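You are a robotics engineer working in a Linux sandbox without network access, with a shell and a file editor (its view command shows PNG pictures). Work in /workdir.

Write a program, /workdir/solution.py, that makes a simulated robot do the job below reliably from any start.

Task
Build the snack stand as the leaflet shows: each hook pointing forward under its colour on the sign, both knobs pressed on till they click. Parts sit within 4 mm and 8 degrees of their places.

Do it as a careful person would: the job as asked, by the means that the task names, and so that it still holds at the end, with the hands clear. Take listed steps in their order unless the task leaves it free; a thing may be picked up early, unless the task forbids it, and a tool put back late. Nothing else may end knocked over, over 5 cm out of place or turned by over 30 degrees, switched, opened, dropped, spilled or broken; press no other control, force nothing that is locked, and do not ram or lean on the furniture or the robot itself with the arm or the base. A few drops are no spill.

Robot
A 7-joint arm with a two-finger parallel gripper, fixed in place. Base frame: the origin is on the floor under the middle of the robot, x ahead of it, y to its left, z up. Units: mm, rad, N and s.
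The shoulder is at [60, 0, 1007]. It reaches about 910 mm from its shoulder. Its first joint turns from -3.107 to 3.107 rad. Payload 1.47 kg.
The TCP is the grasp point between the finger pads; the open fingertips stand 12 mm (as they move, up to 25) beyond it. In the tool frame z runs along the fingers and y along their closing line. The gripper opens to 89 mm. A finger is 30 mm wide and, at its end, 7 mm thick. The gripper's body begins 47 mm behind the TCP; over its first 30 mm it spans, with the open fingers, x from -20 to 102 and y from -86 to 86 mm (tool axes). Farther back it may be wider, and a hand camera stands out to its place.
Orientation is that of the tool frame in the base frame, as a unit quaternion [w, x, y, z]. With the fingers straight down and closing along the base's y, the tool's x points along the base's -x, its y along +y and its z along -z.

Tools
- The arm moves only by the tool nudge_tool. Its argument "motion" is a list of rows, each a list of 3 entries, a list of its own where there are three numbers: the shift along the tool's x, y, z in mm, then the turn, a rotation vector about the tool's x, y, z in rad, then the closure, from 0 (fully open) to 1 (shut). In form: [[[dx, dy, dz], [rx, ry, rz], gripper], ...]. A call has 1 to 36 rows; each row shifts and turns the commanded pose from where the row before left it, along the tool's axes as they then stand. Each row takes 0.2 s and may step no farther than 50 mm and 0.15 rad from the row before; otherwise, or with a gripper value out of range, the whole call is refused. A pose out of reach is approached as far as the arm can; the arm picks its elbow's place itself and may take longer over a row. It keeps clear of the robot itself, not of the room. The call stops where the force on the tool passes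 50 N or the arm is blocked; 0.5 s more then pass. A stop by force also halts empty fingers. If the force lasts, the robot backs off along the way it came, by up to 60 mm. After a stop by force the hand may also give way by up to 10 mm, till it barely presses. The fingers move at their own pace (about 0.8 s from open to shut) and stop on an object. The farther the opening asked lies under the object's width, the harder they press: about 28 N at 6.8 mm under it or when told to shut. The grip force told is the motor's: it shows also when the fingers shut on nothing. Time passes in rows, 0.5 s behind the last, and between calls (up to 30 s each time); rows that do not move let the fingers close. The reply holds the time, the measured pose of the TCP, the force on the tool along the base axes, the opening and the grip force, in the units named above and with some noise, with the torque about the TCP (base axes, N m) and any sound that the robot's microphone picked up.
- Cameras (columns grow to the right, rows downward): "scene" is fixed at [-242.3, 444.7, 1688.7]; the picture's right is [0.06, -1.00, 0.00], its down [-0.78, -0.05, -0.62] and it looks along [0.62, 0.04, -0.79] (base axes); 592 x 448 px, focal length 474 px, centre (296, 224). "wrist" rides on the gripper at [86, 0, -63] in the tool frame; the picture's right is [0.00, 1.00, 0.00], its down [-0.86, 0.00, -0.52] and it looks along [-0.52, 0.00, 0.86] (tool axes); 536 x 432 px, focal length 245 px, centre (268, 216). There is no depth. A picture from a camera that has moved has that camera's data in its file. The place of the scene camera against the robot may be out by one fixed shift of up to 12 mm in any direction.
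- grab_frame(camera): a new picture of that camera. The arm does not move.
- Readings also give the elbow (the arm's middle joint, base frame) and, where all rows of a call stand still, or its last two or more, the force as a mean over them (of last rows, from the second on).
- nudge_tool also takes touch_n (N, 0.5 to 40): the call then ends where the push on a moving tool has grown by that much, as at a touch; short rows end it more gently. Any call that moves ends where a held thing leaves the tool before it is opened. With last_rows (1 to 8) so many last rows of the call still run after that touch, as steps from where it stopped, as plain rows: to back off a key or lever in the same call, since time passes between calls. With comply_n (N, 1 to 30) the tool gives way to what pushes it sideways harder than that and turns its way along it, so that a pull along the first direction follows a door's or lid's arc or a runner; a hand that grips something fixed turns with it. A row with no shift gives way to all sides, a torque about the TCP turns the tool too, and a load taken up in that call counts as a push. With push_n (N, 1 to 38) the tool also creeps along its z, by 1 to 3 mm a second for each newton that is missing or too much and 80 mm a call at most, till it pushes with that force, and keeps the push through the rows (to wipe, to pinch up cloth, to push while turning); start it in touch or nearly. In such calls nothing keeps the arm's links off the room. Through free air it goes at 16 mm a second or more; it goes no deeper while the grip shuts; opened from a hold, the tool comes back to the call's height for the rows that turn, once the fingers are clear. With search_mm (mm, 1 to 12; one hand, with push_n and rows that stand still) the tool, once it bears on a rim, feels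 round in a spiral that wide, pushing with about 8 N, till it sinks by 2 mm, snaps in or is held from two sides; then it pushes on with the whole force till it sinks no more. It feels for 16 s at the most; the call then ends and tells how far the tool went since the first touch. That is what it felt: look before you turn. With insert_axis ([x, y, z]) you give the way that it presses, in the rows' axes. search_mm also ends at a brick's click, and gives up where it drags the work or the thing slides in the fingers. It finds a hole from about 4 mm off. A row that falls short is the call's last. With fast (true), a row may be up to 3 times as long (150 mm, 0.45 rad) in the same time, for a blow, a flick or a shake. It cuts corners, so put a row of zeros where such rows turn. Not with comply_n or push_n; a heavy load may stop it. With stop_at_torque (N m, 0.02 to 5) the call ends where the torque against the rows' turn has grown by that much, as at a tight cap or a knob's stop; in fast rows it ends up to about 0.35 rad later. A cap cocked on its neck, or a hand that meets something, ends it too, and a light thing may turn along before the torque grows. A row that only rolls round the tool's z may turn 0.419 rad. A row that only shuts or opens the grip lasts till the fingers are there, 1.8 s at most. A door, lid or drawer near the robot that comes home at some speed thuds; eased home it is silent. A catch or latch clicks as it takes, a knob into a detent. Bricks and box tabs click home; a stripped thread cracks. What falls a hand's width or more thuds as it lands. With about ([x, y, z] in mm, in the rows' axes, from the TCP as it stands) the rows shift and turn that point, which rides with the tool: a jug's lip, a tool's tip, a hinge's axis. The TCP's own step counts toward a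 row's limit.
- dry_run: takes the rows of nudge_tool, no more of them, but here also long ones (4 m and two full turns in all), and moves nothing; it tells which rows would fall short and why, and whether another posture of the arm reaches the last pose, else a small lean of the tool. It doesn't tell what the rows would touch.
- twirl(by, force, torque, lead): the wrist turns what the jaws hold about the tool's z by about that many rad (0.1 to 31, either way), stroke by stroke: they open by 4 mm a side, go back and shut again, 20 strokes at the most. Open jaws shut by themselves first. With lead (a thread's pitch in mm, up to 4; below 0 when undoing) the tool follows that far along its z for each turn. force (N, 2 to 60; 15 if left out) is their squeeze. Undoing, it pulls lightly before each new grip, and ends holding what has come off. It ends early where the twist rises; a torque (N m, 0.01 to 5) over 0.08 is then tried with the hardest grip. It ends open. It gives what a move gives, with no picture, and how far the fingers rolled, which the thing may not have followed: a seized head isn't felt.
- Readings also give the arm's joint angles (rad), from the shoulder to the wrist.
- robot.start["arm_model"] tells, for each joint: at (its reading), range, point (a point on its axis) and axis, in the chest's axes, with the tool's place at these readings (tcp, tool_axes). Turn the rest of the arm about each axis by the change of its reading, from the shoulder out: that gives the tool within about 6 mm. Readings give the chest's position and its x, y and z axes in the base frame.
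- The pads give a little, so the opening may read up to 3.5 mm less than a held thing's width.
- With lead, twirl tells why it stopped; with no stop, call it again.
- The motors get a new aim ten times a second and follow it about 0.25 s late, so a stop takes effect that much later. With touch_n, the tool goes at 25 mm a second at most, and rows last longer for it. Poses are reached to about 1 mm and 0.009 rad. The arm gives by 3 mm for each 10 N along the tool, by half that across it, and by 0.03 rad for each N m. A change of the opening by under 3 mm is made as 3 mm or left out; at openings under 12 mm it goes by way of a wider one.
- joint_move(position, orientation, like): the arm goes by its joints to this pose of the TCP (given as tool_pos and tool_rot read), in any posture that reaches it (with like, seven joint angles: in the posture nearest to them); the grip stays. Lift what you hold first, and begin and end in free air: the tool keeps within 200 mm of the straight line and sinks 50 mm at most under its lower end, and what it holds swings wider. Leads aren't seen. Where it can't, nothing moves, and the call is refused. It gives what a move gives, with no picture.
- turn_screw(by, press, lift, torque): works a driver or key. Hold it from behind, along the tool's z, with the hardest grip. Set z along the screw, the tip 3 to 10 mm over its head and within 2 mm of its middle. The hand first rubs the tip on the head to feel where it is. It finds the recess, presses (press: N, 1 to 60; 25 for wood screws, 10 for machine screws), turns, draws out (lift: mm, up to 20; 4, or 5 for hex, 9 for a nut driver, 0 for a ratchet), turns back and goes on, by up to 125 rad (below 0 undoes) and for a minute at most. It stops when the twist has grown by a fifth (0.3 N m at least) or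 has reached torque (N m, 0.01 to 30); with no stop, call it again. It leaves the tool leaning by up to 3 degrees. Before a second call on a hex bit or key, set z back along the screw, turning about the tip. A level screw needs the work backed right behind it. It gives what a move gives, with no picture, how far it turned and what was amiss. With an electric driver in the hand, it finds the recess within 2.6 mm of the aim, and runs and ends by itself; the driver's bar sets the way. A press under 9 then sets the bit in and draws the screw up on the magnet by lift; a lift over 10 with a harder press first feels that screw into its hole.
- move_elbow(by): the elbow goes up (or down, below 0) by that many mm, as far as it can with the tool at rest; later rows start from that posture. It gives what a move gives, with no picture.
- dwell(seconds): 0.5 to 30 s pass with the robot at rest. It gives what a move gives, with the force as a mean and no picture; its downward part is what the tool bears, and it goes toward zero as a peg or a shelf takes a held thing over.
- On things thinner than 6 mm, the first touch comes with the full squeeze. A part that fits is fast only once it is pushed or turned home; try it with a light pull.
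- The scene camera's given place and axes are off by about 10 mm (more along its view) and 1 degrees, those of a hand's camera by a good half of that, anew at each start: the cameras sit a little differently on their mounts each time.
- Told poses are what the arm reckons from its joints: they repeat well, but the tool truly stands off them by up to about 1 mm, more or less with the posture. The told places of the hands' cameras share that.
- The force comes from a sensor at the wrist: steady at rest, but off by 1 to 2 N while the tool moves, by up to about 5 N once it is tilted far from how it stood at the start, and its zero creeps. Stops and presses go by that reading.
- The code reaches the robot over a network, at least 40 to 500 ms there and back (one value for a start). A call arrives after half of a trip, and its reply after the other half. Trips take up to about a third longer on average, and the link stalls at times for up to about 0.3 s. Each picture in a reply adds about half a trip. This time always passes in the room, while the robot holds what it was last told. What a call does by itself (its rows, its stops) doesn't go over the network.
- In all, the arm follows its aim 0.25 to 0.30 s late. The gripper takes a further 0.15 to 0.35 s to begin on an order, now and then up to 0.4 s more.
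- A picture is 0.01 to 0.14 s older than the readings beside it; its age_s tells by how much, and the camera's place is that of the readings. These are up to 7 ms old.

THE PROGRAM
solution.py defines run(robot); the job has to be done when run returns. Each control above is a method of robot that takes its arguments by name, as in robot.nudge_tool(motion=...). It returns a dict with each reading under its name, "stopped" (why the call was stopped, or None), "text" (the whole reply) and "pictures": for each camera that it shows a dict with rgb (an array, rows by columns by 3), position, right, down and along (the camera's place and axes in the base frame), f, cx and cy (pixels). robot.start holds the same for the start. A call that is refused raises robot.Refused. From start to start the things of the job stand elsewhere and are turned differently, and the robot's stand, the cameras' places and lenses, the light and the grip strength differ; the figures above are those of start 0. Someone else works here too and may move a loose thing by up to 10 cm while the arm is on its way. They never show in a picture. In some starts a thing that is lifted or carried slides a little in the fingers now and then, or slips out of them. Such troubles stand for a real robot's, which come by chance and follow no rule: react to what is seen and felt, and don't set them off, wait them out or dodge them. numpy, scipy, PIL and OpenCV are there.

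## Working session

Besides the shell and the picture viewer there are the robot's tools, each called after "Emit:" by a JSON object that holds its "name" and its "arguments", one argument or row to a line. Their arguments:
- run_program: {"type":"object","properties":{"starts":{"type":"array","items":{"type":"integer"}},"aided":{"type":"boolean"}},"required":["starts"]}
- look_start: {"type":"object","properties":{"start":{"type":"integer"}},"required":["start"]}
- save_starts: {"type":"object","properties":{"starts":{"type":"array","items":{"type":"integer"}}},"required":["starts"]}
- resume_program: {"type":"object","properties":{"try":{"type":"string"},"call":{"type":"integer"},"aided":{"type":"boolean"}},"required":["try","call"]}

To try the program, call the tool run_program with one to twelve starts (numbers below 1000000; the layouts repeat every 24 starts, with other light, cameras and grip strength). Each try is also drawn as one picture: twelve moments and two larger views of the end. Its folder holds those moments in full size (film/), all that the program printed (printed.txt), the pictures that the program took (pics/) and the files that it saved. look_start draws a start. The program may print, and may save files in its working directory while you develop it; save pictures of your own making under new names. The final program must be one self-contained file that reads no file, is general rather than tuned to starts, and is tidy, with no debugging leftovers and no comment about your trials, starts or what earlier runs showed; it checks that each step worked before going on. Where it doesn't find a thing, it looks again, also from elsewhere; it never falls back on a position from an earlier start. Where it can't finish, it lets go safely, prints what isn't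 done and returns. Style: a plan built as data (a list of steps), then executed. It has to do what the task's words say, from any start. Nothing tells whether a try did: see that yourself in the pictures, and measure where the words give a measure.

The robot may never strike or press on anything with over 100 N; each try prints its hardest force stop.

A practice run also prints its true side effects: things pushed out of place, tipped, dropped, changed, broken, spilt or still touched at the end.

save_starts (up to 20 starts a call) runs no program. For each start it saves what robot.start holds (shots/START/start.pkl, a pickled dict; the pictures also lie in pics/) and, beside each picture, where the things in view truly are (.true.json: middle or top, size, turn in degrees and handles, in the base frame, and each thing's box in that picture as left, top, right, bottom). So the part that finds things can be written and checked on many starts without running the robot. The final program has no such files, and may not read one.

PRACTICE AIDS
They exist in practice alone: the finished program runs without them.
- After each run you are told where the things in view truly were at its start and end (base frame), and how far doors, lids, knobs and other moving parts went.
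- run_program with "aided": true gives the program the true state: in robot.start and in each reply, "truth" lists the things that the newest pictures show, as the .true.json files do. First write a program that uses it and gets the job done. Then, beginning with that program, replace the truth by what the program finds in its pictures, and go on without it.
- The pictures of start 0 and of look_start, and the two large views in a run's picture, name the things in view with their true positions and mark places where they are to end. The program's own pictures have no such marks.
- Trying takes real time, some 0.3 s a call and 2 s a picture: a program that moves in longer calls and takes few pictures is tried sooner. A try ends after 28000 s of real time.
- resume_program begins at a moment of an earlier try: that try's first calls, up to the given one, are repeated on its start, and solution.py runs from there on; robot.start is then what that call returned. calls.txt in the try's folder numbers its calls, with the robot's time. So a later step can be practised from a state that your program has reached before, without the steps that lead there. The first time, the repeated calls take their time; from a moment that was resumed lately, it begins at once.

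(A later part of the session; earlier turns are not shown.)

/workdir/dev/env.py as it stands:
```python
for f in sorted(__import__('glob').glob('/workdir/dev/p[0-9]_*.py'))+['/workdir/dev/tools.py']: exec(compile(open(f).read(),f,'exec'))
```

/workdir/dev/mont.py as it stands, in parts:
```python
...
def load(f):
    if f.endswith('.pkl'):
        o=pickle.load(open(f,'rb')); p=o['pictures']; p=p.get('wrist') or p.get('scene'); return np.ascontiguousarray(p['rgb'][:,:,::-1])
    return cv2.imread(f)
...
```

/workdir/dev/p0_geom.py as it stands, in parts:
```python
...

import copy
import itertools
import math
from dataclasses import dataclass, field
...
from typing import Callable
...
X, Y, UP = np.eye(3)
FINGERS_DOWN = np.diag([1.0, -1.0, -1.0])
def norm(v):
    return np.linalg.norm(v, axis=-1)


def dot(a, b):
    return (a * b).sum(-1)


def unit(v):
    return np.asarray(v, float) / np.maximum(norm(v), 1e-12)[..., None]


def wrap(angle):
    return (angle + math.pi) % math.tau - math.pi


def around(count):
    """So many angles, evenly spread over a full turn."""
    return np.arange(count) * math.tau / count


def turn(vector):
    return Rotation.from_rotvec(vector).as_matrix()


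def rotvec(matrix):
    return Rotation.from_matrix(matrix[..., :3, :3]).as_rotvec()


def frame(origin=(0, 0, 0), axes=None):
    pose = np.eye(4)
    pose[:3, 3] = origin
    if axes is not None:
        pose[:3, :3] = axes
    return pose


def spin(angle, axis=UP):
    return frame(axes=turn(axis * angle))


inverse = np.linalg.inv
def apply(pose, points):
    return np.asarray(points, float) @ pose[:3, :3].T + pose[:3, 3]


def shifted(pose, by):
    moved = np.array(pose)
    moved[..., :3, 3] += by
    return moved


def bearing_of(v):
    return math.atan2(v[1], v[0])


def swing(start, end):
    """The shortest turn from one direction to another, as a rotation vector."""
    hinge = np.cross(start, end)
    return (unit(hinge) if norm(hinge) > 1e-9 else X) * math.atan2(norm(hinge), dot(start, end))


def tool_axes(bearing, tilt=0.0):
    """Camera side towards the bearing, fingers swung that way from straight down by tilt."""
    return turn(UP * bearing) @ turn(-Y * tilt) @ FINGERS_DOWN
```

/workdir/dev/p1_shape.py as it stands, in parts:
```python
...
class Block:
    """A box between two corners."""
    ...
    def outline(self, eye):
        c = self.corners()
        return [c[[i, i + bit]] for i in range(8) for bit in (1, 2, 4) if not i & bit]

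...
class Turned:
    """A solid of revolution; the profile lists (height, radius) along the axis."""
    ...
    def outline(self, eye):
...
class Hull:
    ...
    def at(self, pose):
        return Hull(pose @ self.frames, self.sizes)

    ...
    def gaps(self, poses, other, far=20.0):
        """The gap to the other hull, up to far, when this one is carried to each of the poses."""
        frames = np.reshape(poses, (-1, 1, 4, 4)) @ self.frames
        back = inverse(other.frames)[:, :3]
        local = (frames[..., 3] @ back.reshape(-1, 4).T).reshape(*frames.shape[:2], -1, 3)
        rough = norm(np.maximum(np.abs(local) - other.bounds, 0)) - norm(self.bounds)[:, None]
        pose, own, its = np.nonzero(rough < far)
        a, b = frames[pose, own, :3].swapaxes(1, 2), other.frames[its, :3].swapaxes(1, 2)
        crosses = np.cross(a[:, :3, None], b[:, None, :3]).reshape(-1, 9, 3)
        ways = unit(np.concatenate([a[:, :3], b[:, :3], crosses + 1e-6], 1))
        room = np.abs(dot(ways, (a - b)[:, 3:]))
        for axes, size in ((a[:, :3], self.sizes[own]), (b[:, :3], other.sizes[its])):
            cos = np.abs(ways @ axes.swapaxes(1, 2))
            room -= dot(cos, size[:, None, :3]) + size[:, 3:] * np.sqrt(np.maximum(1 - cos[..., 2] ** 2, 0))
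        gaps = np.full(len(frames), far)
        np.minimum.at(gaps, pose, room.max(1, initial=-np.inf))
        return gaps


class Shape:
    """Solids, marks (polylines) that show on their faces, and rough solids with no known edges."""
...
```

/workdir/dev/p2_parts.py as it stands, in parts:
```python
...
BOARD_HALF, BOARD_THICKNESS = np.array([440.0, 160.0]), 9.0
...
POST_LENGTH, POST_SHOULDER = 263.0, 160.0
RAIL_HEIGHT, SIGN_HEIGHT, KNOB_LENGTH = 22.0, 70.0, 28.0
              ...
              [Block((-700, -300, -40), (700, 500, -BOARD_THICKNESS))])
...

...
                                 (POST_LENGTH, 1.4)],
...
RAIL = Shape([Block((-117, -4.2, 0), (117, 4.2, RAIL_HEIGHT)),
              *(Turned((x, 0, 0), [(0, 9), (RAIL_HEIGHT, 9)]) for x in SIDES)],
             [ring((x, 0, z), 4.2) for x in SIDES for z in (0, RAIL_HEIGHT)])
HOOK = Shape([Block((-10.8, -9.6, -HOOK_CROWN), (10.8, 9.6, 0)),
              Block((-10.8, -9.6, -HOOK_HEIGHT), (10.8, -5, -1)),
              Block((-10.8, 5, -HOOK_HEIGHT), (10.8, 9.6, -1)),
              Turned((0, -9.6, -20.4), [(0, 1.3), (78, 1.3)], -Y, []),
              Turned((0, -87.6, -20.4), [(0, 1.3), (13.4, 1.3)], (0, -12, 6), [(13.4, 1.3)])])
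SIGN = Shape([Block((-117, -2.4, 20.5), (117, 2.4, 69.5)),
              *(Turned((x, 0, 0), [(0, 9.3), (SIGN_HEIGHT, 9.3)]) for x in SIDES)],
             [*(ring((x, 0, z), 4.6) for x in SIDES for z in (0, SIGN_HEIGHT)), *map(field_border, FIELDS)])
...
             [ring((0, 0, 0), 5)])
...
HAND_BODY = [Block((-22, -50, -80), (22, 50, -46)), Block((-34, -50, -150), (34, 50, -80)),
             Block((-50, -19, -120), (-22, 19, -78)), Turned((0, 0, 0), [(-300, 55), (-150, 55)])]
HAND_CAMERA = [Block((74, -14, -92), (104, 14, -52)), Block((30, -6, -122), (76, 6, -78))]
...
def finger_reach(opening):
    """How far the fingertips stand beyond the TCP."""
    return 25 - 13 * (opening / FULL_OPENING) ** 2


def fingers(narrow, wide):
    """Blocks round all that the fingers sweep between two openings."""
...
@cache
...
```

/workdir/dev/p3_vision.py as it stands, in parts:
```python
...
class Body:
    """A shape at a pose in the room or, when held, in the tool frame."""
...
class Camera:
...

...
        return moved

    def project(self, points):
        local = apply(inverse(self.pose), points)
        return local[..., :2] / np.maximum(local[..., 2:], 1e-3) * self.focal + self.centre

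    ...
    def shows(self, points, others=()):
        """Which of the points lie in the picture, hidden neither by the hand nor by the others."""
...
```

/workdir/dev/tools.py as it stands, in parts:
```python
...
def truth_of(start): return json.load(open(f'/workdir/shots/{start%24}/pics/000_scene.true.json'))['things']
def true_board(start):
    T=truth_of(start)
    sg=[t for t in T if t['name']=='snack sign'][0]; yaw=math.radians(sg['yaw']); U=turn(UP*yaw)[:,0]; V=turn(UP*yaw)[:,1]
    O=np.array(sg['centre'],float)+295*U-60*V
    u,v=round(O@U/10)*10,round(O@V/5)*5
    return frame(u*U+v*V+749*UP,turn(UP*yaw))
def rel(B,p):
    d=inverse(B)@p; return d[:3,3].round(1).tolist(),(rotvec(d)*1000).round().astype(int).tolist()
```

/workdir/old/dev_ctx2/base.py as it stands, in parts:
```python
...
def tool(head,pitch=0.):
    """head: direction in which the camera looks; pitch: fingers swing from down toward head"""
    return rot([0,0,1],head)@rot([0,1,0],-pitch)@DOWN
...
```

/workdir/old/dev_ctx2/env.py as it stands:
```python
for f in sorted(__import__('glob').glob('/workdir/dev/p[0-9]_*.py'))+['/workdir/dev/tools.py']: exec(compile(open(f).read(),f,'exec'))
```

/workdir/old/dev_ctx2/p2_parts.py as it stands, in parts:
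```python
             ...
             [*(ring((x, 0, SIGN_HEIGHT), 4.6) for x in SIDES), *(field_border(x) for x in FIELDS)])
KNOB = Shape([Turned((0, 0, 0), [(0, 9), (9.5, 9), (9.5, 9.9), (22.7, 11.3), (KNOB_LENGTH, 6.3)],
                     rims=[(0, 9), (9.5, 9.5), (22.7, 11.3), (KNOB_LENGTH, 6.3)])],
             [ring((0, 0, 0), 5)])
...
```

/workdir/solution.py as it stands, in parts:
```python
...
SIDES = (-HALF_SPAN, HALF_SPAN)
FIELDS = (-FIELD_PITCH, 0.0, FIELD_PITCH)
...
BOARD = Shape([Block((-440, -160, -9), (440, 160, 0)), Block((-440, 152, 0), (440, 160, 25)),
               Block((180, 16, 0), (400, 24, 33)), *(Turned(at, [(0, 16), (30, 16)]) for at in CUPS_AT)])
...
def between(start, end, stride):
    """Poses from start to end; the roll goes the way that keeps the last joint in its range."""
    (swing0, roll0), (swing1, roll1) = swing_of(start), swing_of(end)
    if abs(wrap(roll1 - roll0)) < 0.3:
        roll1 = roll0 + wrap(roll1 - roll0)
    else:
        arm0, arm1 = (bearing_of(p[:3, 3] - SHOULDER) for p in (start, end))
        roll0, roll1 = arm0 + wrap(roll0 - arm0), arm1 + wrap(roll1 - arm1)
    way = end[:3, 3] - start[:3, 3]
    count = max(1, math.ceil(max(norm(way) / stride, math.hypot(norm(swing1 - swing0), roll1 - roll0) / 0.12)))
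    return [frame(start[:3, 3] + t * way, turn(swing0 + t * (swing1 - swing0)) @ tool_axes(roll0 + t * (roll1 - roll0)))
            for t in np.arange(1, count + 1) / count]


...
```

```bash
cd /workdir/dev && python3 - <<'EOF'
import re
s=open('p2_parts.py').read()
s=s.replace('''LEAFLET = Shape([Block((-210, 0, 0), (210, 2, 297))])
LEAFLET_AT = frame((-325, 178, -BOARD_THICKNESS), turn(-X * 0.45))
''','''LEAFLET = Shape([Block((-205, 0, 0), (205, 2, 297))], rough=[Block((-208, -3, 0), (208, 60, 300))])
LEAFLET_AT = frame((-345, 171, -1), turn(-X * 0.517))
''')
s=s.replace('''POST = Shape([Turned((0, 0, 0), [(0, 7.7), (POST_SHOULDER, 7.7), (POST_SHOULDER, 3.6), (257, 3.6),
                                 (POST_LENGTH, 1.4)],
                     rims=[(0, 7.7), (POST_SHOULDER, 7.7), (POST_LENGTH, 1.4)])])''','''POST = Shape([Turned((0, 0, 0), [(0, 7.8), (POST_SHOULDER, 7.8), (POST_SHOULDER, 3.9), (257, 3.9),
                                 (POST_LENGTH, 1.4)],
                     rims=[(0, 7.8), (POST_SHOULDER, 7.8), (POST_LENGTH, 1.4)])])''')
s=s.replace('''KNOB = Shape([Turned((0, 0, 0), [(0, 9), (9.5, 9), (9.5, 9.9), (22.7, 11.3), (KNOB_LENGTH, 6.3)],
                     rims=[(0, 9), (9.5, 9.5), (22.7, 11.3), (KNOB_LENGTH, 6.3)])],''','''KNOB = Shape([Turned((0, 0, 0), [(0, 9), (9.5, 9), (13, 11.3), (22.7, 11.3), (KNOB_LENGTH, 6.3)],
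                     rims=[(0, 9), (22.7, 11.3), (KNOB_LENGTH, 6.3)])],''')
s=s.replace('''

def hand_hull(narrow, wide=None):
    return Shape([], rough=HAND_BODY + HAND_CAMERA + fingers(narrow, wide or narrow)).hull
''','''

@cache
def hand_hull(narrow, wide, back=0):
    """All that the hand sweeps between two openings, and as it draws back by so much."""
    camera = [Block(block.low - back * UP, block.high) for block in HAND_CAMERA]
    return Shape([], rough=HAND_BODY + camera + fingers(narrow, wide)).hull
''')
open('p2_parts.py','w').write(s)
s=open('p0_geom.py').read()
s=s.replace("from functools import cached_property","from functools import cache, cached_property").replace("import itertools","import copy\nimport itertools")
open('p0_geom.py','w').write(s)
EOF
cat > p5_plan.py <<'EOF'


# ---------------------------------------------------------------- the arm's reach

SHOULDER = np.array([60.0, 0.0, 1007.0])
UPPER_ARM, FOREARM, FOREARM_KINK, WRIST_OFFSET, HAND_LENGTH = 297.6, 351.1, 0.2225, 76.0, 246.8


def posture(tools):
    """With the elbow up: how far the wrist is from the shoulder, and the wrist's three angles."""
    x, z = tools[..., :3, 0], tools[..., :3, 2]
    hub = tools[..., :3, 3] - HAND_LENGTH * z - SHOULDER
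    wrist = hub
    for _ in range(4):
        span, out = norm(wrist), unit(wrist * [1, 1, 0])
        cos = (span ** 2 + FOREARM ** 2 - UPPER_ARM ** 2) / (2 * span * FOREARM)
        pitch = (np.arcsin(wrist[..., 2] / span) - np.arccos(np.clip(cos, -1, 1)) - FOREARM_KINK)[..., None]
        forearm, top = np.cos(pitch) * out + np.sin(pitch) * UP, np.cos(pitch) * UP - np.sin(pitch) * out
        way = np.where(dot(z, top) > 0, -1, 1)[..., None]
        offset = unit(way * (forearm - dot(forearm, z)[..., None] * z) + 0.02 * top)
        wrist = hub - WRIST_OFFSET * offset
    twist = np.arctan2(np.abs(dot(z, np.cross(forearm, top))), np.abs(dot(z, top)) + 0.1)
    bend = way[..., 0] * np.arccos(np.clip(dot(z, forearm), -1, 1))
    return norm(wrist), twist, bend, np.arccos(np.clip(dot(x, offset), -1, 1))


def strain(tools):
    """How awkward poses of the tool are for the arm: 0 is easy, inf is out of the question."""
    span, twist, bend, roll = posture(tools)
    cost = sum(np.maximum(excess, 0) ** 2 for excess in (
        (span - 590) / 40, (320 - span) / 60, twist / 1.2, (0.5 - np.abs(bend)) / 0.7, (-0.7 - bend) / 0.6,
        (roll - 1.4) / 0.8))
    return np.where((span < 642) & (span > 220) & (bend > -1.5) & (roll < 2.7), cost, np.inf)


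def tilt_of(tools):
    return np.arccos(np.clip(-tools[..., 2, 2], -1, 1))


# ---------------------------------------------------------------- grips

APPROACH, JAW_ROOM, HAND_ROOM, TOUCHING = 45, 12, 3.0, 1.0
PAD_SPOTS = [((aside, 0, depth), cost + abs(aside) / 25) for aside in (0, -7, 7)
             for depth, cost in ((17, 0), (12, 0.1), (9, 0.3), (6, 0.9))]


@dataclass(eq=False)
class Pinch:
    """A spot of a part that the pads may close on, and the side that the camera had best be on."""
    point: tuple
    across: np.ndarray
    width: float
    cost: float = 0.0
    camera: tuple = (0, 0, 0)

    def hull(self, room=JAW_ROOM, back=0):
        return hand_hull(self.width, self.width + room, back)

    def grips(self, shape):
        """Poses of the tool in the part's frame, and their costs."""
        hub = frame(self.point, turn(swing(Y, self.across)))
        ways = np.array([hub @ spin(flip) @ spin(angle, Y) for flip in around(2) for angle in around(24)])
        spots = np.array([frame(spot - finger_reach(self.width) * UP) for spot, _ in PAD_SPOTS])
        grips = (ways[:, None] @ spots).reshape(-1, 4, 4)
        costs = self.cost + np.tile([cost for _, cost in PAD_SPOTS], len(ways)) - grips[:, :3, 0] @ self.camera
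        clear = hand_hull(self.width + 6, self.width + JAW_ROOM, APPROACH).gaps(grips, shape.hull) > 2
        return grips[clear], costs[clear]


@dataclass(eq=False)
class Kind:
    """A kind of part. Ups point up as it lies; twins are the turns that leave it the same."""
    name: str
    shape: Shape
    weight: float
    balance: tuple
    pinches: list
    ups: list
    twins: np.ndarray = field(default_factory=lambda: frame()[None])

    @cached_property
    def grips(self):
        return [(pinch, *pinch.grips(self.shape)) for pinch in self.pinches]

    @cached_property
    def rests(self):
        """How it may lie on a level at height 0, with its middle over the origin."""
        poses = [frame(axes=turn(swing(unit(up), UP))) for up in self.ups]
        return [shifted(pose, -np.r_[apply(pose, self.shape.middle)[:2], apply(pose, self.shape.corners)[:, 2].min()])
                for pose in poses]


ROUND = np.array([spin(angle) for angle in around(24)])
END_FOR_END = np.array([spin(a) @ over for a in around(2)
                        for over in (frame(), frame(RAIL_HEIGHT * UP) @ spin(math.pi, X))])


def bar_pinches(height, thickness, depth):
    """Pinches along a bar, by its faces or by its edges; the camera is best over the nearer end."""
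    return [Pinch((x, 0, height), across, width, cost + abs(abs(x) - 39) / 60, X * np.sign(x) * 0.25)
            for across, width, cost in ((Y, thickness, 0), (UP, depth, 0.5)) for x in (0, -39, 39, -80, 80)]


POSTS = Kind("post", POST, 1.2, (0, 0, 100),
             [Pinch((0, 0, 228), Y, 8), Pinch((0, 0, 135), Y, 15.6, 0.3), Pinch((0, 0, 100), Y, 15.6, 0.4)],
             [X], ROUND)
RAILS = Kind("rail", RAIL, 1.5, (0, 0, 11), bar_pinches(11, 8.4, RAIL_HEIGHT) + [
    Pinch((x, 0, z), Y, 8.4, 0.4) for x in (-80, -39, 39, 80) for z in (5, 17)], [UP, Y], END_FOR_END)
HOOKS = Kind("hook", HOOK, 0.3, (0, -6, -13),
             [Pinch((x, 0, -4), Y, 19.2, abs(x) / 10) for x in (0, -5, 5)] + [Pinch((0, 0, -8), X, 21.6, 0.5)],
             [X, -X, -Y, (0, 0.08, 1), (0, 0.1, -1)])
SIGNS = Kind("sign", SIGN, 0.7, (0, 0, 42), bar_pinches(45, 4.8, 49), [UP, -Y, Y])
KNOBS = Kind("knob", KNOB, 0.1, (0, 0, 17), [Pinch((0, 0, 18), Y, 22.6)], [X, UP, -UP, (1, 0, -1)], ROUND)


def clear_height(shape, pose, world, room=4.0):
    """How far a part has to rise from a pose to be clear of all else."""
    heights = np.arange(0.0, 160, 2)
    gaps = shape.hull.gaps(np.array([shifted(pose, h * UP) for h in heights]), world)
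    return heights[np.argmax(np.r_[gaps[:-1], room] >= room)]


def handling(kind, pinch, grips, places, world, rise):
    """The tool's poses and their costs, for each grip on the part at each place and up from there."""
    tools = places @ grips[:, None]
    lever = places[:, :3, :3] @ np.subtract(kind.balance, pinch.point)
    torque = kind.weight * dot(np.cross(lever, UP), tools[..., :3, 1])
    costs = np.where(tilt_of(tools) < 1.7, 0.4 * tilt_of(tools) ** 2 + (torque / 110) ** 2, np.inf)
    left = np.isfinite(costs)
    costs[left] += np.maximum(strain(tools[left]), strain(shifted(tools[left], rise * UP)))
    costs[costs > np.sort(costs, 1)[:, :5].max(1, keepdims=True)] = np.inf
    gaps = np.full(costs.shape, np.inf)
    for height in np.linspace(0, rise, 2 + int(rise / 40)):
        left = np.isfinite(costs) & (gaps > HAND_ROOM)
        hand = pinch.hull(back=APPROACH * (height == 0))
        gaps[left] = np.minimum(gaps[left], hand.gaps(shifted(tools[left], height * UP), world, 12))
    return tools, np.where(gaps > HAND_ROOM, costs + (1 - np.minimum(gaps, 12) / 12) ** 2, np.inf)


@dataclass
class Transfer:
    """A way to take a part from where it is to a goal."""
    cost: float = np.inf
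    pinch: Pinch = None
    grip: np.ndarray = None
    take: np.ndarray = None
    goal: np.ndarray = None


def best_transfer(kind, pose, goals, world):
    rises = [clear_height(kind.shape, at, world) + 20 for at in (pose, goals[0])]
    best = Transfer()
    for pinch, grips, costs in kind.grips:
        if costs.min(initial=np.inf) < best.cost:
            takes, taking = handling(kind, pinch, grips, pose @ kind.twins, world, rises[0])
            rows = np.nonzero(costs + taking.min(1) < best.cost)[0]
            putting = handling(kind, pinch, grips[rows], goals, world, rises[1])[1]
            for row, put in zip(rows, putting):
                total = costs[row] + taking[row].min() + put.min()
                if total < best.cost:
                    best = Transfer(total, pinch, grips[row], takes[row, taking[row].argmin()], goals[put.argmin()])
    return best


# ---------------------------------------------------------------- routes and viewpoints

ROUTE_ROOM = 16.0


def lean_and_roll(tool):
    """The tool's swing from straight down, and its camera's bearing against that of the arm."""
    lean = swing(-UP, tool[:3, 2])
    heading = bearing_of(tool[:3, 3] - SHOULDER)
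    return np.r_[lean, heading + wrap(bearing_of(turn(-lean) @ tool[:3, 0]) - heading)]


def between(start, end, stride):
    """Poses from start to end; the roll goes the way that keeps the last joint in its range."""
    first, last = lean_and_roll(start), lean_and_roll(end)
    if abs(wrap(last[3] - first[3])) < 0.3:
        last[3] = first[3] + wrap(last[3] - first[3])
    way = end[:3, 3] - start[:3, 3]
    count = max(1, math.ceil(max(norm(way) / stride, norm(last - first) / 0.1)))
    shares = np.arange(1, count + 1)[:, None] / count
    angles = first + shares * (last - first)
    poses = np.tile(start, (count, 1, 1))
    poses[:, :3, :3] = turn(angles[:, :3]) @ turn(angles[:, 3:] * UP) @ FINGERS_DOWN
    return shifted(poses, shares * way)


def distance(a, b, lever=150):
    """How far apart poses are, with their turn counted at the end of a lever."""
    return norm(a[..., :3, 3] - b[..., :3, 3]) + lever * norm(rotvec(inverse(a) @ b))


def route(start, end, hull, world, board):
    """The corners of the shortest clear way, which may rise and go round by the front; or None."""
    ends = [(pose, hull.gaps(pose, world)[0] - 0.5) for pose in (start, end)]

    def clear(corners):
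        poses = np.concatenate([between(a, b, 14) for a, b in zip(corners, corners[1:])])
        room = np.min([gap + 0.2 * np.maximum(distance(pose, poses) - 15, 0) for pose, gap in ends], 0)
        return (hull.gaps(poses, world) > np.minimum(room, ROUTE_ROOM)).all() and np.isfinite(strain(poses)).all()

    def ways_out(pose):
        depth = apply(inverse(board), pose[:3, 3])[1]
        for rise, lane in itertools.product((0, 30, 70, 130, 210, 300), (depth, -10, -100)):
            raised = shifted(pose, rise * UP)
            corners = [pose, raised, shifted(raised, (lane - depth) * board[:3, 1])]
            if lane <= depth and (clear(corners) or rise + depth - lane == 0):
                yield corners, 1.2 * rise + depth - lane

    pairs = itertools.product(ways_out(start), ways_out(end))
    ways = [(a + b + norm(out[2][:3, 3] - back[2][:3, 3]), out, back) for (out, a), (back, b) in pairs]
    for _, out, back in sorted(ways, key=lambda way: way[0]):
        if clear([out[2], back[2]]):
            corners = out + back[::-1]
            return [b for a, b in zip(corners, corners[1:]) if distance(a, b) > 0.01] or [end]
    return None


def viewpoints(camera, target, others, hull, world, nearest, earlier):
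    """Poses of the tool that show a body well, and from other sides than the earlier eyes; best first."""
    lens, heading = inverse(camera.tool) @ camera.pose, bearing_of(target.middle - SHOULDER)
    tools, costs = [], []
    for roll, tilt, high, far in itertools.product(np.linspace(-1.5, 1.5, 7), (0, 0.3, 0.6, 0.9), (0, 0.35),
                                                   (1, 1.35, 1.8)):
        axes = tool_axes(heading + roll, tilt)
        spot = apply(lens, nearest * far * unit([0, -high, 1]))
        tools.append(frame(target.middle - axes @ spot, axes))
        novelty = min([norm(swing(target.middle - eye, axes @ (spot - lens[:3, 3]))) for eye in earlier], default=0)
        costs.append(math.log(far) - min(novelty, 0.9))
    tools = np.array(tools)
    costs = np.where(hull.gaps(tools, world, 30) > 22, costs + 0.4 * strain(tools), np.inf)
    order = [k for k in np.argsort(costs)[:40] if np.isfinite(costs[k])]
    for k in order:
        there = camera.carried_to(tools[k])
        points = apply(target.pose, target.shape.outline(apply(inverse(target.pose), there.eye), 0.03)[0])
        costs[k] += 3 * (1 - there.shows(points, others).mean())
    return [tools[k] for k in sorted(order, key=lambda k: costs[k])]
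EOF
python3 - <<'EOF'
s=open('/workdir/dev/p3_vision.py').read()
s=s.replace('''    def project(self, points):''','''    def carried_to(self, tool):
        moved = copy.copy(self)
        moved.tool, moved.told = tool, tool @ inverse(self.tool) @ self.told
        return moved

    def project(self, points):''',1)
open('/workdir/dev/p3_vision.py','w').write(s)
EOF
cat > /tmp/t_post.py <<'EOF'
exec(open('/workdir/dev/env.py').read())
import re
# compare analytic posture with logged joint angles, for pictures of run 007
txt=open('/workdir/runs/007_start1/printed.txt').read().split('\n')
q=None
for l in txt:
    m=re.search(r'q=(\[.*?\])',l)
    if m: q=eval(m.group(1))
    m=re.match(r'  #(\d+) picture wrist',l)
    if m:
        o=pickle.load(open(f'/workdir/runs/007_start1/p{int(m.group(1)):03d}.pkl','rb'))
        T=o['tool']; print(m.group(1),np.array(posture(T[None])).ravel(),'strain',strain(T[None]),'q',q)
EOF
python3 /tmp/t_post.py
```

```text
3 [410.51   0.03   0.82   0.08] strain [0.] q [0.4, -0.4, 0.4, 2.2, 0.2, 0.8, -0.1]
5 [561.17   0.1    1.14   1.51] strain [0.03] q [0.5, 0.6, 0.5, 1.5, -0.2, 1.2, -1.3]
7 [313.69   0.14  -0.37   0.09] strain [0.06] q [1.8, 0.4, -1.2, 2.4, -0.9, -0.5, 1.1]
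9 [559.26   0.1    1.15   1.59] strain [0.06] q [0.8, 0.5, -0.0, 1.5, -0.1, 1.1, 1.6]
14 [546.4    0.21   0.79   0.48] strain [0.03] q [0.2, 0.4, 0.2, 1.5, 0.1, 0.8, -0.4]
20 [517.79   0.17   0.69   0.37] strain [0.02] q [0.8, 0.3, 0.3, 1.7, -0.3, 0.7, 0.5]
28 [513.46   0.17   0.66   0.37] strain [0.02] q [0.8, 0.3, 0.3, 1.7, -0.3, 0.7, 0.5]
32 [525.76   0.16   0.74   0.35] strain [0.02] q [0.8, 0.3, 0.3, 1.7, -0.3, 0.8, 0.4]
37 [583.31   0.26   0.91   0.61] strain [0.05] q [0.2, 0.5, 0.2, 1.3, 0.2, 0.9, -0.6]
43 [512.66   0.11   0.68   0.25] strain [0.01] q [0.4, 0.3, 0.2, 1.7, 0.0, 0.7, -0.2]
51 [506.78   0.12   0.64   0.27] strain [0.01] q [0.4, 0.3, 0.2, 1.8, 0.0, 0.6, -0.2]
55 [519.39   0.11   0.73   0.26] strain [0.01] q [0.4, 0.2, 0.2, 1.7, 0.0, 0.7, -0.2]
57 [406.23   0.25   0.32   0.42] strain [0.11] q [0.6, -0.1, 0.4, 2.2, -0.3, 0.3, 0.4]
59 [400.07   0.15   0.3    0.25] strain [0.09] q [0.6, -0.1, 0.2, 2.2, 0.2, 0.3, -0.3]
64 [465.02   0.4    0.62   1.06] strain [0.11] q [0.7, 0.5, 0.9, 1.9, -0.9, 0.8, 1.3]
69 [513.35   0.     0.78   0.92] strain [0.] q [0.7, 1.0, 1.0, 1.7, -1.0, 1.1, -0.4]
72 [574.02   0.     1.39   1.24] strain [0.] q [0.3, 0.7, 1.3, 1.3, -0.7, 1.6, -0.9]
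76 [634.71   0.01   1.63   1.54] strain [1.28] q [0.4, 0.9, 1.1, 0.8, -0.8, 1.8, -1.3]
79 [593.41   0.01   1.27   1.54] strain [0.04] q [0.2, 0.9, 1.1, 1.2, -0.8, 1.5, -1.2]
82 [567.01   0.     1.35   1.54] strain [0.03] q [-0.0, 0.7, 1.3, 1.4, -0.7, 1.5, -1.2]
87 [526.19   0.     0.95   1.25] strain [0.] q [0.2, 0.6, 0.3, 1.7, -0.2, 1.0, 1.4]
92 [611.91   0.     1.42   1.6 ] strain [0.36] q [0.6, 0.7, 0.4, 1.1, -0.2, 1.4, 1.7]
97 [614.17   0.     1.44   1.6 ] strain [0.43] q [0.6, 0.7, 0.4, 1.0, -0.2, 1.5, 1.7]
103 [556.61   0.     1.01   2.02] strain [0.59] q [0.3, 0.6, 0.1, 1.5, -0.1, 1.0, -2.0]
108 [614.96   0.     1.43   1.66] strain [0.49] q [0.5, 0.7, 0.3, 1.0, -0.2, 1.4, -1.6]
114 [617.1    0.     1.45   1.66] strain [0.56] q [0.5, 0.7, 0.3, 1.0, -0.2, 1.5, -1.6]
120 [595.95   0.     1.13   1.02] strain [0.02] q [0.1, 0.8, 0.2, 1.2, -0.1, 1.1, 1.1]
125 [619.58   0.     1.45   1.72] strain [0.71] q [0.7, 0.7, 0.5, 1.0, -0.3, 1.5, 1.9]
135 [620.49   0.     1.47   1.72] strain [0.75] q [0.7, 0.7, 0.4, 1.0, -0.3, 1.5, 1.9]
140 [442.36   1.16   0.42   1.77] strain [1.17] q [0.7, 0.4, 0.8, 2.0, -1.6, 0.7, 1.8]
145 [606.16   0.     1.06   1.08] strain [0.16] q [0.8, 1.2, 1.0, 1.1, -0.9, 1.3, -0.7]
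148 [613.12   0.     1.58   1.53] strain [0.36] q [0.2, 0.7, 1.2, 1.0, -0.7, 1.7, -1.2]
155 [643.4    0.     1.72   1.53] strain [inf] q [0.5, 0.9, 1.0, 0.6, -0.8, 1.9, -1.3]
157 [606.39   0.     1.38   1.53] strain [0.2] q [0.2, 0.9, 1.1, 1.1, -0.8, 1.6, -1.2]
160 [579.74   0.     1.43   1.53] strain [0.03] q [0.0, 0.7, 1.3, 1.3, -0.7, 1.6, -1.2]
165 [353.37   0.36   0.82   2.1 ] strain [0.85] q [-0.3, 0.2, 1.3, 2.4, -0.6, 0.9, 2.2]
170 [330.64   0.     0.49   0.06] strain [0.] q [-0.5, 0.7, 1.3, 2.4, -1.0, 0.8, 0.6]
175 [395.85   0.    -1.08   0.02] strain [0.4] q [0.0, 1.2, 1.5, 2.2, 0.2, -1.2, -1.3]
177 [396.73   0.    -1.13   0.02] strain [0.52] q [0.0, 1.3, 1.5, 2.2, 0.1, -1.2, -1.3]
181 [401.38   0.    -1.2    0.02] strain [0.69] q [0.0, 1.3, 1.4, 2.2, 0.0, -1.2, -1.3]
184 [395.77   0.    -1.1    0.02] strain [0.44] q [0.0, 1.2, 1.5, 2.2, 0.1, -1.2, -1.3]
191 [355.75   0.39   0.76   1.94] strain [0.56] q [-0.1, 0.1, 0.9, 2.4, -0.6, 0.8, 2.0]
196 [351.84   0.     0.51   0.09] strain [0.] q [-0.3, 0.4, 0.9, 2.4, -0.5, 0.6, 0.5]
```

```bash
cd /workdir/dev && python3 - <<'EOF'
s=open('p5_plan.py').read()
a=s.index('def posture(tools):'); b=s.index('def tilt_of')
s=s[:a]+'''FOREARM_HULL = Turned((0, 0, 0), [(-260, 60), (50, 60)])


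def forearm_of(tools):
    """The forearm's frames with the elbow up: at the wrist, z along the forearm, x its upper side."""
    z = tools[..., :3, 2]
    hub = tools[..., :3, 3] - HAND_LENGTH * z - SHOULDER
    wrist = hub
    for _ in range(4):
        span, out = norm(wrist), unit(wrist * [1, 1, 0])
        cos = (span ** 2 + FOREARM ** 2 - UPPER_ARM ** 2) / (2 * span * FOREARM)
        pitch = (np.arcsin(wrist[..., 2] / span) - np.arccos(np.clip(cos, -1, 1)) - FOREARM_KINK)[..., None]
        along, top = np.cos(pitch) * out + np.sin(pitch) * UP, np.cos(pitch) * UP - np.sin(pitch) * out
        way = np.where(dot(z, top) > 0, -1, 1)[..., None]
        wrist = hub - WRIST_OFFSET * unit(way * (along - dot(along, z)[..., None] * z) + 0.02 * top)
    frames = np.array(tools)
    frames[..., :3, :] = np.stack([top, np.cross(along, top), along, wrist + SHOULDER], -1)
    return frames


def strain(tools):
    """How awkward poses of the tool are for the arm: 0 is easy, inf is out of the question."""
    forearm = forearm_of(tools)
    span = norm(forearm[..., :3, 3] - SHOULDER)
    up, aside, along = np.moveaxis((tools[..., None, :3, 2] @ forearm[..., :3, :3])[..., 0, :], -1, 0)
    twist = np.arctan2(np.abs(aside), np.abs(up) + 0.1)
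    bend = np.copysign(np.arccos(np.clip(along, -1, 1)), -up)
    roll = np.arccos(np.clip(dot((tools - forearm)[..., :3, 3], tools[..., :3, 0]) / WRIST_OFFSET, -1, 1))
    cost = sum(np.maximum(excess, 0) ** 2 for excess in (
        (span - 590) / 50, (320 - span) / 60, twist / 1.2, (0.5 - np.abs(bend)) / 0.7, (-0.7 - bend) / 0.6,
        (roll - 1.4) / 0.8))
    return np.where((span < 644) & (span > 220) & (bend > -1.5) & (roll < 2.7), cost, np.inf)


def room_for(hull, tools, world, far=20.0):
    """The gap that a hull in the tool frame and the forearm keep to the world, at each of the poses."""
    return np.minimum(hull.gaps(tools, world, far), FOREARM_HULL.gaps(forearm_of(tools), world, far))


'''+s[b:]
s=s.replace("FOREARM_HULL = Turned((0, 0, 0), [(-260, 60), (50, 60)])","FOREARM_HULL = Shape([Turned((0, 0, 0), [(-260, 60), (50, 60)])]).hull").replace("246.8\n\n\nFOREARM_HULL","246.8\nFOREARM_HULL")
s=s.replace("hand.gaps(shifted(tools[left], height * UP), world, 12)","room_for(hand, shifted(tools[left], height * UP), world, 12)")
s=s.replace("hull.gaps(pose, world)[0] - 0.5","room_for(hull, pose, world)[0] - 0.5")
s=s.replace("        return (hull.gaps(poses, world) > np.minimum(room, ROUTE_ROOM)).all() and np.isfinite(strain(poses)).all()","        return np.isfinite(strain(poses)).all() and (room_for(hull, poses, world) > np.minimum(room, ROUTE_ROOM)).all()")
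s=s.replace("hull.gaps(tools, world, 30) > 22","room_for(hull, tools, world, 30) > 22")
open('p5_plan.py','w').write(s)
s=open('p1_shape.py').read()
s=s.replace("local = (frames[..., 3] @ back.reshape(-1, 4).T).reshape(*frames.shape[:2], -1, 3)","local = (frames[..., 3] @ back.reshape(-1, 4).T).reshape(*frames.shape[:2], len(back), 3)")
open('p1_shape.py','w').write(s)
EOF
cat > /tmp/t_plan.py <<'EOF'
exec(open('/workdir/dev/env.py').read())
import functools,operator
def hull_of(bs): return functools.reduce(operator.add,[b.hull for b in bs])
def setup(n,flip=0):
    B=true_board(n); T=truth_of(n)
    fixed=[Body(BOARD,B),Body(LEAFLET,B@LEAFLET_AT)]
    parts=[(POSTS,Body(POST,B@frame(a))) for a in POSTS_KEPT]
    for t in T:
        if t['name']=='hook rail': parts.append((RAILS,Body(RAIL,frame([*t['centre'][:2],t['centre'][2]-11],turn(UP*math.radians(t['yaw']))))))
    parts+=[(HOOKS,Body(HOOK,B@frame(HOOKS_KEPT[k]))) for k in (2,0,1)]+[(SIGNS,Body(SIGN,B@frame(SIGN_KEPT)))]
    for t in T:
        if t['name']=='end knob':
            A=turn(UP*(math.radians(t['yaw'])+flip))@turn(Y*math.radians(t['tilt'])); parts.append((KNOBS,Body(KNOB,frame(np.array(t['centre'])+.3*UP-A[:,2]*14,A))))
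    seats=[(x,STAND_Y,POST_SEAT) for x in SIDES]+[(0,STAND_Y,RAIL_SEAT)]+[(x,STAND_Y,HOOK_SEAT) for x in FIELDS]+[(0,STAND_Y,SIGN_SEAT)]+[(x,STAND_Y,KNOB_SEAT+3) for x in SIDES]
    return B,fixed,parts,seats
def desc(B,tool):
    t=inverse(B)@tool; lr=lean_and_roll(tool)
    return f"{t[:3,3].round().tolist()} tilt {tilt_of(tool):.2f} roll {lr[3]-bearing_of(B[:3,1]):.1f} s={strain(tool):.2f}"
if __name__=='__main__':
  for n in map(int,sys.argv[1:]):
    B,fixed,parts,seats=setup(n); print('START',n,len(parts),B[:3,3].round())
    for (kind,p),seat in zip(parts,seats):
        others=fixed+[q for _,q in parts if q is not p]; W=hull_of(others); t0=time.time()
        tr=best_transfer(kind,p.pose,B@frame(seat)@kind.twins,W); t1=time.time()
        if tr.pinch is None: print('  ',kind.name,'NONE',rel(B,p.pose)); p.pose=B@frame(seat); continue
        put=tr.goal@tr.grip
        r0,r1=clear_height(kind.shape,p.pose,W)+20,clear_height(kind.shape,tr.goal,W)+15
        hull=hand_hull(tr.pinch.width,tr.pinch.width)+kind.shape.hull.at(inverse(tr.grip))
        r=route(shifted(tr.take,r0*UP),shifted(put,r1*UP),hull,W,B)
        print(f"   {kind.name} c={tr.cost:.2f} {tr.pinch.point} spot {apply(inverse(tr.grip),tr.pinch.point).round()[[0,2]]} | {desc(B,tr.take)} | {desc(B,put)} rise {r0},{r1} route {None if r is None else len(r)} t={t1-t0:.1f},{time.time()-t1:.1f}")
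        p.pose=B@frame(seat)
EOF
python3 /tmp/t_plan.py 0 1 2 3 17
```

```text
START 0 9 [392. 435. 749.]
   post c=0.06 (0, 0, 228) spot [0. 8.] | [229.0, 108.0, 236.0] tilt 0.26 roll -0.3 s=0.00 | [-124.0, 98.0, 241.0] tilt 0.26 roll 0.3 s=0.00 rise 54.0,53.0 route 1 t=0.4,0.1
   post c=0.23 (0, 0, 228) spot [0. 8.] | [319.0, 106.0, 235.0] tilt 0.52 roll -0.3 s=0.01 | [125.0, 96.0, 240.0] tilt 0.52 roll -0.0 s=0.00 rise 54.0,51.0 route 1 t=0.3,0.1
   rail c=3.15 (39, 0, 5) spot [-0. 16.] | [-309.0, -25.0, 32.0] tilt 0.26 roll 1.8 s=0.06 | [-35.0, 100.0, 198.0] tilt 0.26 roll -1.6 s=0.10 rise 24.0,123.0 route 4 t=0.9,0.1
   hook c=1.33 (0, 0, -4) spot [ 0. 12.] | [373.0, 20.0, 53.0] tilt 0.26 roll -1.6 s=0.05 | [-75.0, 100.0, 207.0] tilt 0.26 roll -1.6 s=0.18 rise 42.0,37.0 route 2 t=0.2,0.1
   hook c=1.22 (0, 0, -4) spot [ 0. 12.] | [210.0, 20.0, 53.0] tilt 0.00 roll -1.6 s=0.00 | [0.0, 100.0, 208.0] tilt 0.00 roll -1.6 s=0.19 rise 42.0,37.0 route 2 t=0.1,0.1
   hook c=1.06 (0, 0, -4) spot [ 0. 12.] | [290.0, 20.0, 53.0] tilt 0.00 roll -1.6 s=0.00 | [78.0, 100.0, 208.0] tilt 0.00 roll -1.6 s=0.08 rise 42.0,37.0 route 2 t=0.1,0.1
   sign c=1.62 (-39, 0, 45) spot [0. 8.] | [-330.0, 60.0, 52.0] tilt 0.52 roll 1.6 s=0.25 | [-35.0, 100.0, 239.0] tilt 0.52 roll 1.6 s=0.35 rise 34.0,101.0 route 3 t=0.3,0.1
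   knob NONE ([88.5, -69.9, 11.3], [-1311, 1140, 1311])
   knob c=3.19 (0, 0, 18) spot [ 0. 18.] | [143.0, -54.0, 29.0] tilt 0.00 roll 0.2 s=0.00 | [125.0, 82.0, 278.0] tilt 1.57 roll -0.0 s=0.71 rise 26.0,27.0 route 2 t=0.2,0.1
START 1 9 [428. 400. 749.]
   post c=0.10 (0, 0, 228) spot [0. 8.] | [229.0, 108.0, 236.0] tilt 0.26 roll -0.3 s=0.00 | [-124.0, 98.0, 241.0] tilt 0.26 roll 0.3 s=0.00 rise 54.0,53.0 route 1 t=0.3,0.1
   post c=0.23 (0, 0, 228) spot [0. 8.] | [318.0, 107.0, 235.0] tilt 0.52 roll -0.5 s=0.00 | [124.0, 96.0, 240.0] tilt 0.52 roll -0.3 s=0.01 rise 54.0,51.0 route 1 t=0.3,0.1
   rail c=3.03 (-39, 0, 17) spot [ 0. 16.] | [-312.0, -82.0, 32.0] tilt 0.26 roll 1.6 s=0.03 | [-35.0, 100.0, 198.0] tilt 0.26 roll -1.6 s=0.06 rise 34.0,123.0 route 2 t=0.6,0.1
   hook c=1.34 (0, 0, -4) spot [ 0. 12.] | [370.0, 20.0, 53.0] tilt 0.00 roll -1.6 s=0.00 | [-78.0, 100.0, 208.0] tilt 0.00 roll -1.6 s=0.28 rise 42.0,37.0 route 2 t=0.1,0.1
   hook c=1.09 (0, 0, -4) spot [ 0. 12.] | [210.0, 20.0, 53.0] tilt 0.00 roll -1.6 s=0.00 | [0.0, 100.0, 208.0] tilt 0.00 roll -1.6 s=0.10 rise 42.0,37.0 route 2 t=0.1,0.1
   hook c=1.07 (0, 0, -4) spot [ 0. 12.] | [290.0, 20.0, 53.0] tilt 0.00 roll -1.6 s=0.00 | [78.0, 100.0, 208.0] tilt 0.00 roll -1.6 s=0.06 rise 42.0,37.0 route 2 t=0.1,0.1
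   sign c=3.71 (-80, 0, 45) spot [ 7. 16.] | [-361.0, 60.0, 55.0] tilt 0.52 roll 1.6 s=0.26 | [-66.0, 100.0, 243.0] tilt 0.52 roll 1.6 s=0.38 rise 34.0,101.0 route 3 t=0.1,0.1
   knob c=3.86 (0, 0, 18) spot [ 0. 18.] | [-2.0, -147.0, 29.0] tilt 0.00 roll 0.1 s=0.00 | [-141.0, 91.0, 278.0] tilt 1.57 roll 2.1 s=1.37 rise 26.0,27.0 route 2 t=0.3,0.0
   knob c=3.92 (0, 0, 18) spot [ 0. 18.] | [79.0, -129.0, 29.0] tilt 0.00 roll -0.3 s=0.00 | [141.0, 91.0, 278.0] tilt 1.57 roll -2.1 s=1.43 rise 26.0,27.0 route 2 t=0.2,0.0
START 2 9 [435. -70. 749.]
   post c=0.00 (0, 0, 228) spot [0. 8.] | [230.0, 110.0, 236.0] tilt 0.00 roll -0.5 s=0.00 | [-125.0, 100.0, 241.0] tilt 0.00 roll -0.0 s=0.00 rise 54.0,51.0 route 1 t=0.3,0.1
   post c=0.06 (0, 0, 228) spot [0. 8.] | [319.0, 109.0, 236.0] tilt 0.26 roll -0.8 s=0.00 | [124.0, 98.0, 241.0] tilt 0.26 roll -0.3 s=0.00 rise 54.0,51.0 route 1 t=0.3,0.1
   rail c=1.86 (-39, 0, 17) spot [ 0. 16.] | [-303.0, -121.0, 32.0] tilt 0.26 roll 1.6 s=0.05 | [-35.0, 100.0, 198.0] tilt 0.26 roll -1.6 s=0.05 rise 26.0,123.0 route 2 t=0.9,0.1
   hook c=0.84 (0, 0, -4) spot [ 0. 12.] | [370.0, 20.0, 53.0] tilt 0.00 roll -1.6 s=0.00 | [-78.0, 100.0, 208.0] tilt 0.00 roll -1.6 s=0.06 rise 42.0,37.0 route 2 t=0.1,0.1
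   hook c=0.78 (0, 0, -4) spot [ 0. 12.] | [210.0, 20.0, 53.0] tilt 0.00 roll -1.6 s=0.00 | [-0.0, 100.0, 208.0] tilt 0.00 roll -1.6 s=0.00 rise 42.0,37.0 route 2 t=0.1,0.1
   hook c=0.78 (0, 0, -4) spot [ 0. 12.] | [290.0, 20.0, 53.0] tilt 0.00 roll -1.6 s=0.00 | [78.0, 100.0, 208.0] tilt 0.00 roll -1.6 s=0.00 rise 42.0,37.0 route 2 t=0.1,0.1
   sign c=-0.04 (-39, 0, 45) spot [0. 8.] | [-334.0, 60.0, 53.0] tilt 0.00 roll 1.6 s=0.00 | [-39.0, 100.0, 240.0] tilt 0.00 roll 1.6 s=0.09 rise 34.0,101.0 route 3 t=0.0,0.1
   knob NONE ([-70.8, -137.9, 11.3], [-1273, 1167, 1273])
   knob NONE ([195.4, -147.1, 11.3], [1608, 891, -1608])
START 3 9 [392. 364. 749.]
   post c=0.06 (0, 0, 228) spot [0. 8.] | [229.0, 108.0, 236.0] tilt 0.26 roll -0.3 s=0.00 | [-124.0, 98.0, 241.0] tilt 0.26 roll 0.3 s=0.00 rise 54.0,53.0 route 1 t=0.3,0.1
   post c=0.06 (0, 0, 228) spot [0. 8.] | [319.0, 108.0, 236.0] tilt 0.26 roll -0.5 s=0.00 | [124.0, 98.0, 241.0] tilt 0.26 roll -0.3 s=0.00 rise 54.0,51.0 route 1 t=0.3,0.1
   rail NONE ([-334.0, 97.2, 0.0], [0, 0, 35])
   hook c=0.95 (0, 0, -4) spot [ 0. 12.] | [373.0, 20.0, 53.0] tilt 0.26 roll -1.6 s=0.03 | [-75.0, 100.0, 207.0] tilt 0.26 roll -1.6 s=0.08 rise 42.0,37.0 route 2 t=0.1,0.1
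   hook c=0.85 (0, 0, -4) spot [ 0. 12.] | [210.0, 20.0, 53.0] tilt 0.00 roll -1.6 s=0.00 | [0.0, 100.0, 208.0] tilt 0.00 roll -1.6 s=0.07 rise 42.0,37.0 route 2 t=0.1,0.1
   hook c=0.79 (0, 0, -4) spot [ 0. 12.] | [290.0, 20.0, 53.0] tilt 0.00 roll -1.6 s=0.00 | [78.0, 100.0, 208.0] tilt 0.00 roll -1.6 s=0.01 rise 42.0,37.0 route 2 t=0.1,0.1
   sign c=0.19 (-39, 0, 45) spot [0. 8.] | [-334.0, 60.0, 53.0] tilt 0.00 roll 1.6 s=0.00 | [-39.0, 100.0, 240.0] tilt 0.00 roll 1.6 s=0.01 rise 34.0,101.0 route 4 t=0.0,0.1
   knob c=3.35 (0, 0, 18) spot [ 0. 18.] | [128.0, -105.0, 29.0] tilt 0.00 roll -1.2 s=0.00 | [-120.0, 82.0, 278.0] tilt 1.57 roll 0.3 s=0.87 rise 26.0,27.0 route 3 t=0.5,0.1
   knob c=3.62 (0, 0, 18) spot [ 0. 18.] | [77.0, -81.0, 29.0] tilt 0.00 roll 0.5 s=0.00 | [143.0, 95.0, 278.0] tilt 1.57 roll -1.8 s=1.11 rise 26.0,27.0 route None t=0.3,0.1
START 17 9 [357. 400. 749.]
   post c=0.06 (0, 0, 228) spot [0. 8.] | [229.0, 108.0, 236.0] tilt 0.26 roll -0.3 s=0.00 | [-124.0, 98.0, 241.0] tilt 0.26 roll 0.3 s=0.00 rise 54.0,53.0 route 1 t=0.3,0.1
   post c=0.06 (0, 0, 228) spot [0. 8.] | [319.0, 108.0, 236.0] tilt 0.26 roll -0.3 s=0.00 | [125.0, 98.0, 241.0] tilt 0.26 roll -0.0 s=0.00 rise 54.0,51.0 route 1 t=0.3,0.1
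   rail c=1.55 (-39, 0, 17) spot [ 0. 16.] | [-323.0, -130.0, 33.0] tilt 0.00 roll 1.7 s=0.00 | [39.0, 100.0, 198.0] tilt 0.00 roll 1.6 s=0.02 rise 24.0,123.0 route 2 t=0.6,0.0
   hook c=1.01 (0, 0, -4) spot [ 0. 12.] | [373.0, 20.0, 53.0] tilt 0.26 roll -1.6 s=0.03 | [-75.0, 100.0, 207.0] tilt 0.26 roll -1.6 s=0.12 rise 42.0,37.0 route 2 t=0.1,0.1
   hook c=0.91 (0, 0, -4) spot [ 0. 12.] | [210.0, 20.0, 53.0] tilt 0.00 roll -1.6 s=0.00 | [0.0, 100.0, 208.0] tilt 0.00 roll -1.6 s=0.13 rise 42.0,37.0 route 2 t=0.1,0.1
   hook c=0.82 (0, 0, -4) spot [ 0. 12.] | [290.0, 20.0, 53.0] tilt 0.00 roll -1.6 s=0.00 | [78.0, 100.0, 208.0] tilt 0.00 roll -1.6 s=0.04 rise 42.0,37.0 route 2 t=0.1,0.1
   sign c=0.21 (-39, 0, 45) spot [0. 8.] | [-332.0, 60.0, 53.0] tilt 0.26 roll 1.6 s=0.05 | [-37.0, 100.0, 240.0] tilt 0.26 roll 1.6 s=0.08 rise 34.0,101.0 route 3 t=0.0,0.1
   knob c=4.25 (0, 0, 18) spot [ 0. 18.] | [143.0, -147.0, 29.0] tilt 0.00 roll -0.6 s=0.52 | [-141.0, 91.0, 278.0] tilt 1.57 roll 2.1 s=1.24 rise 26.0,27.0 route 2 t=0.3,0.0
   knob NONE ([-88.9, 165.9, 2.3], [-975, 1342, 975])
```

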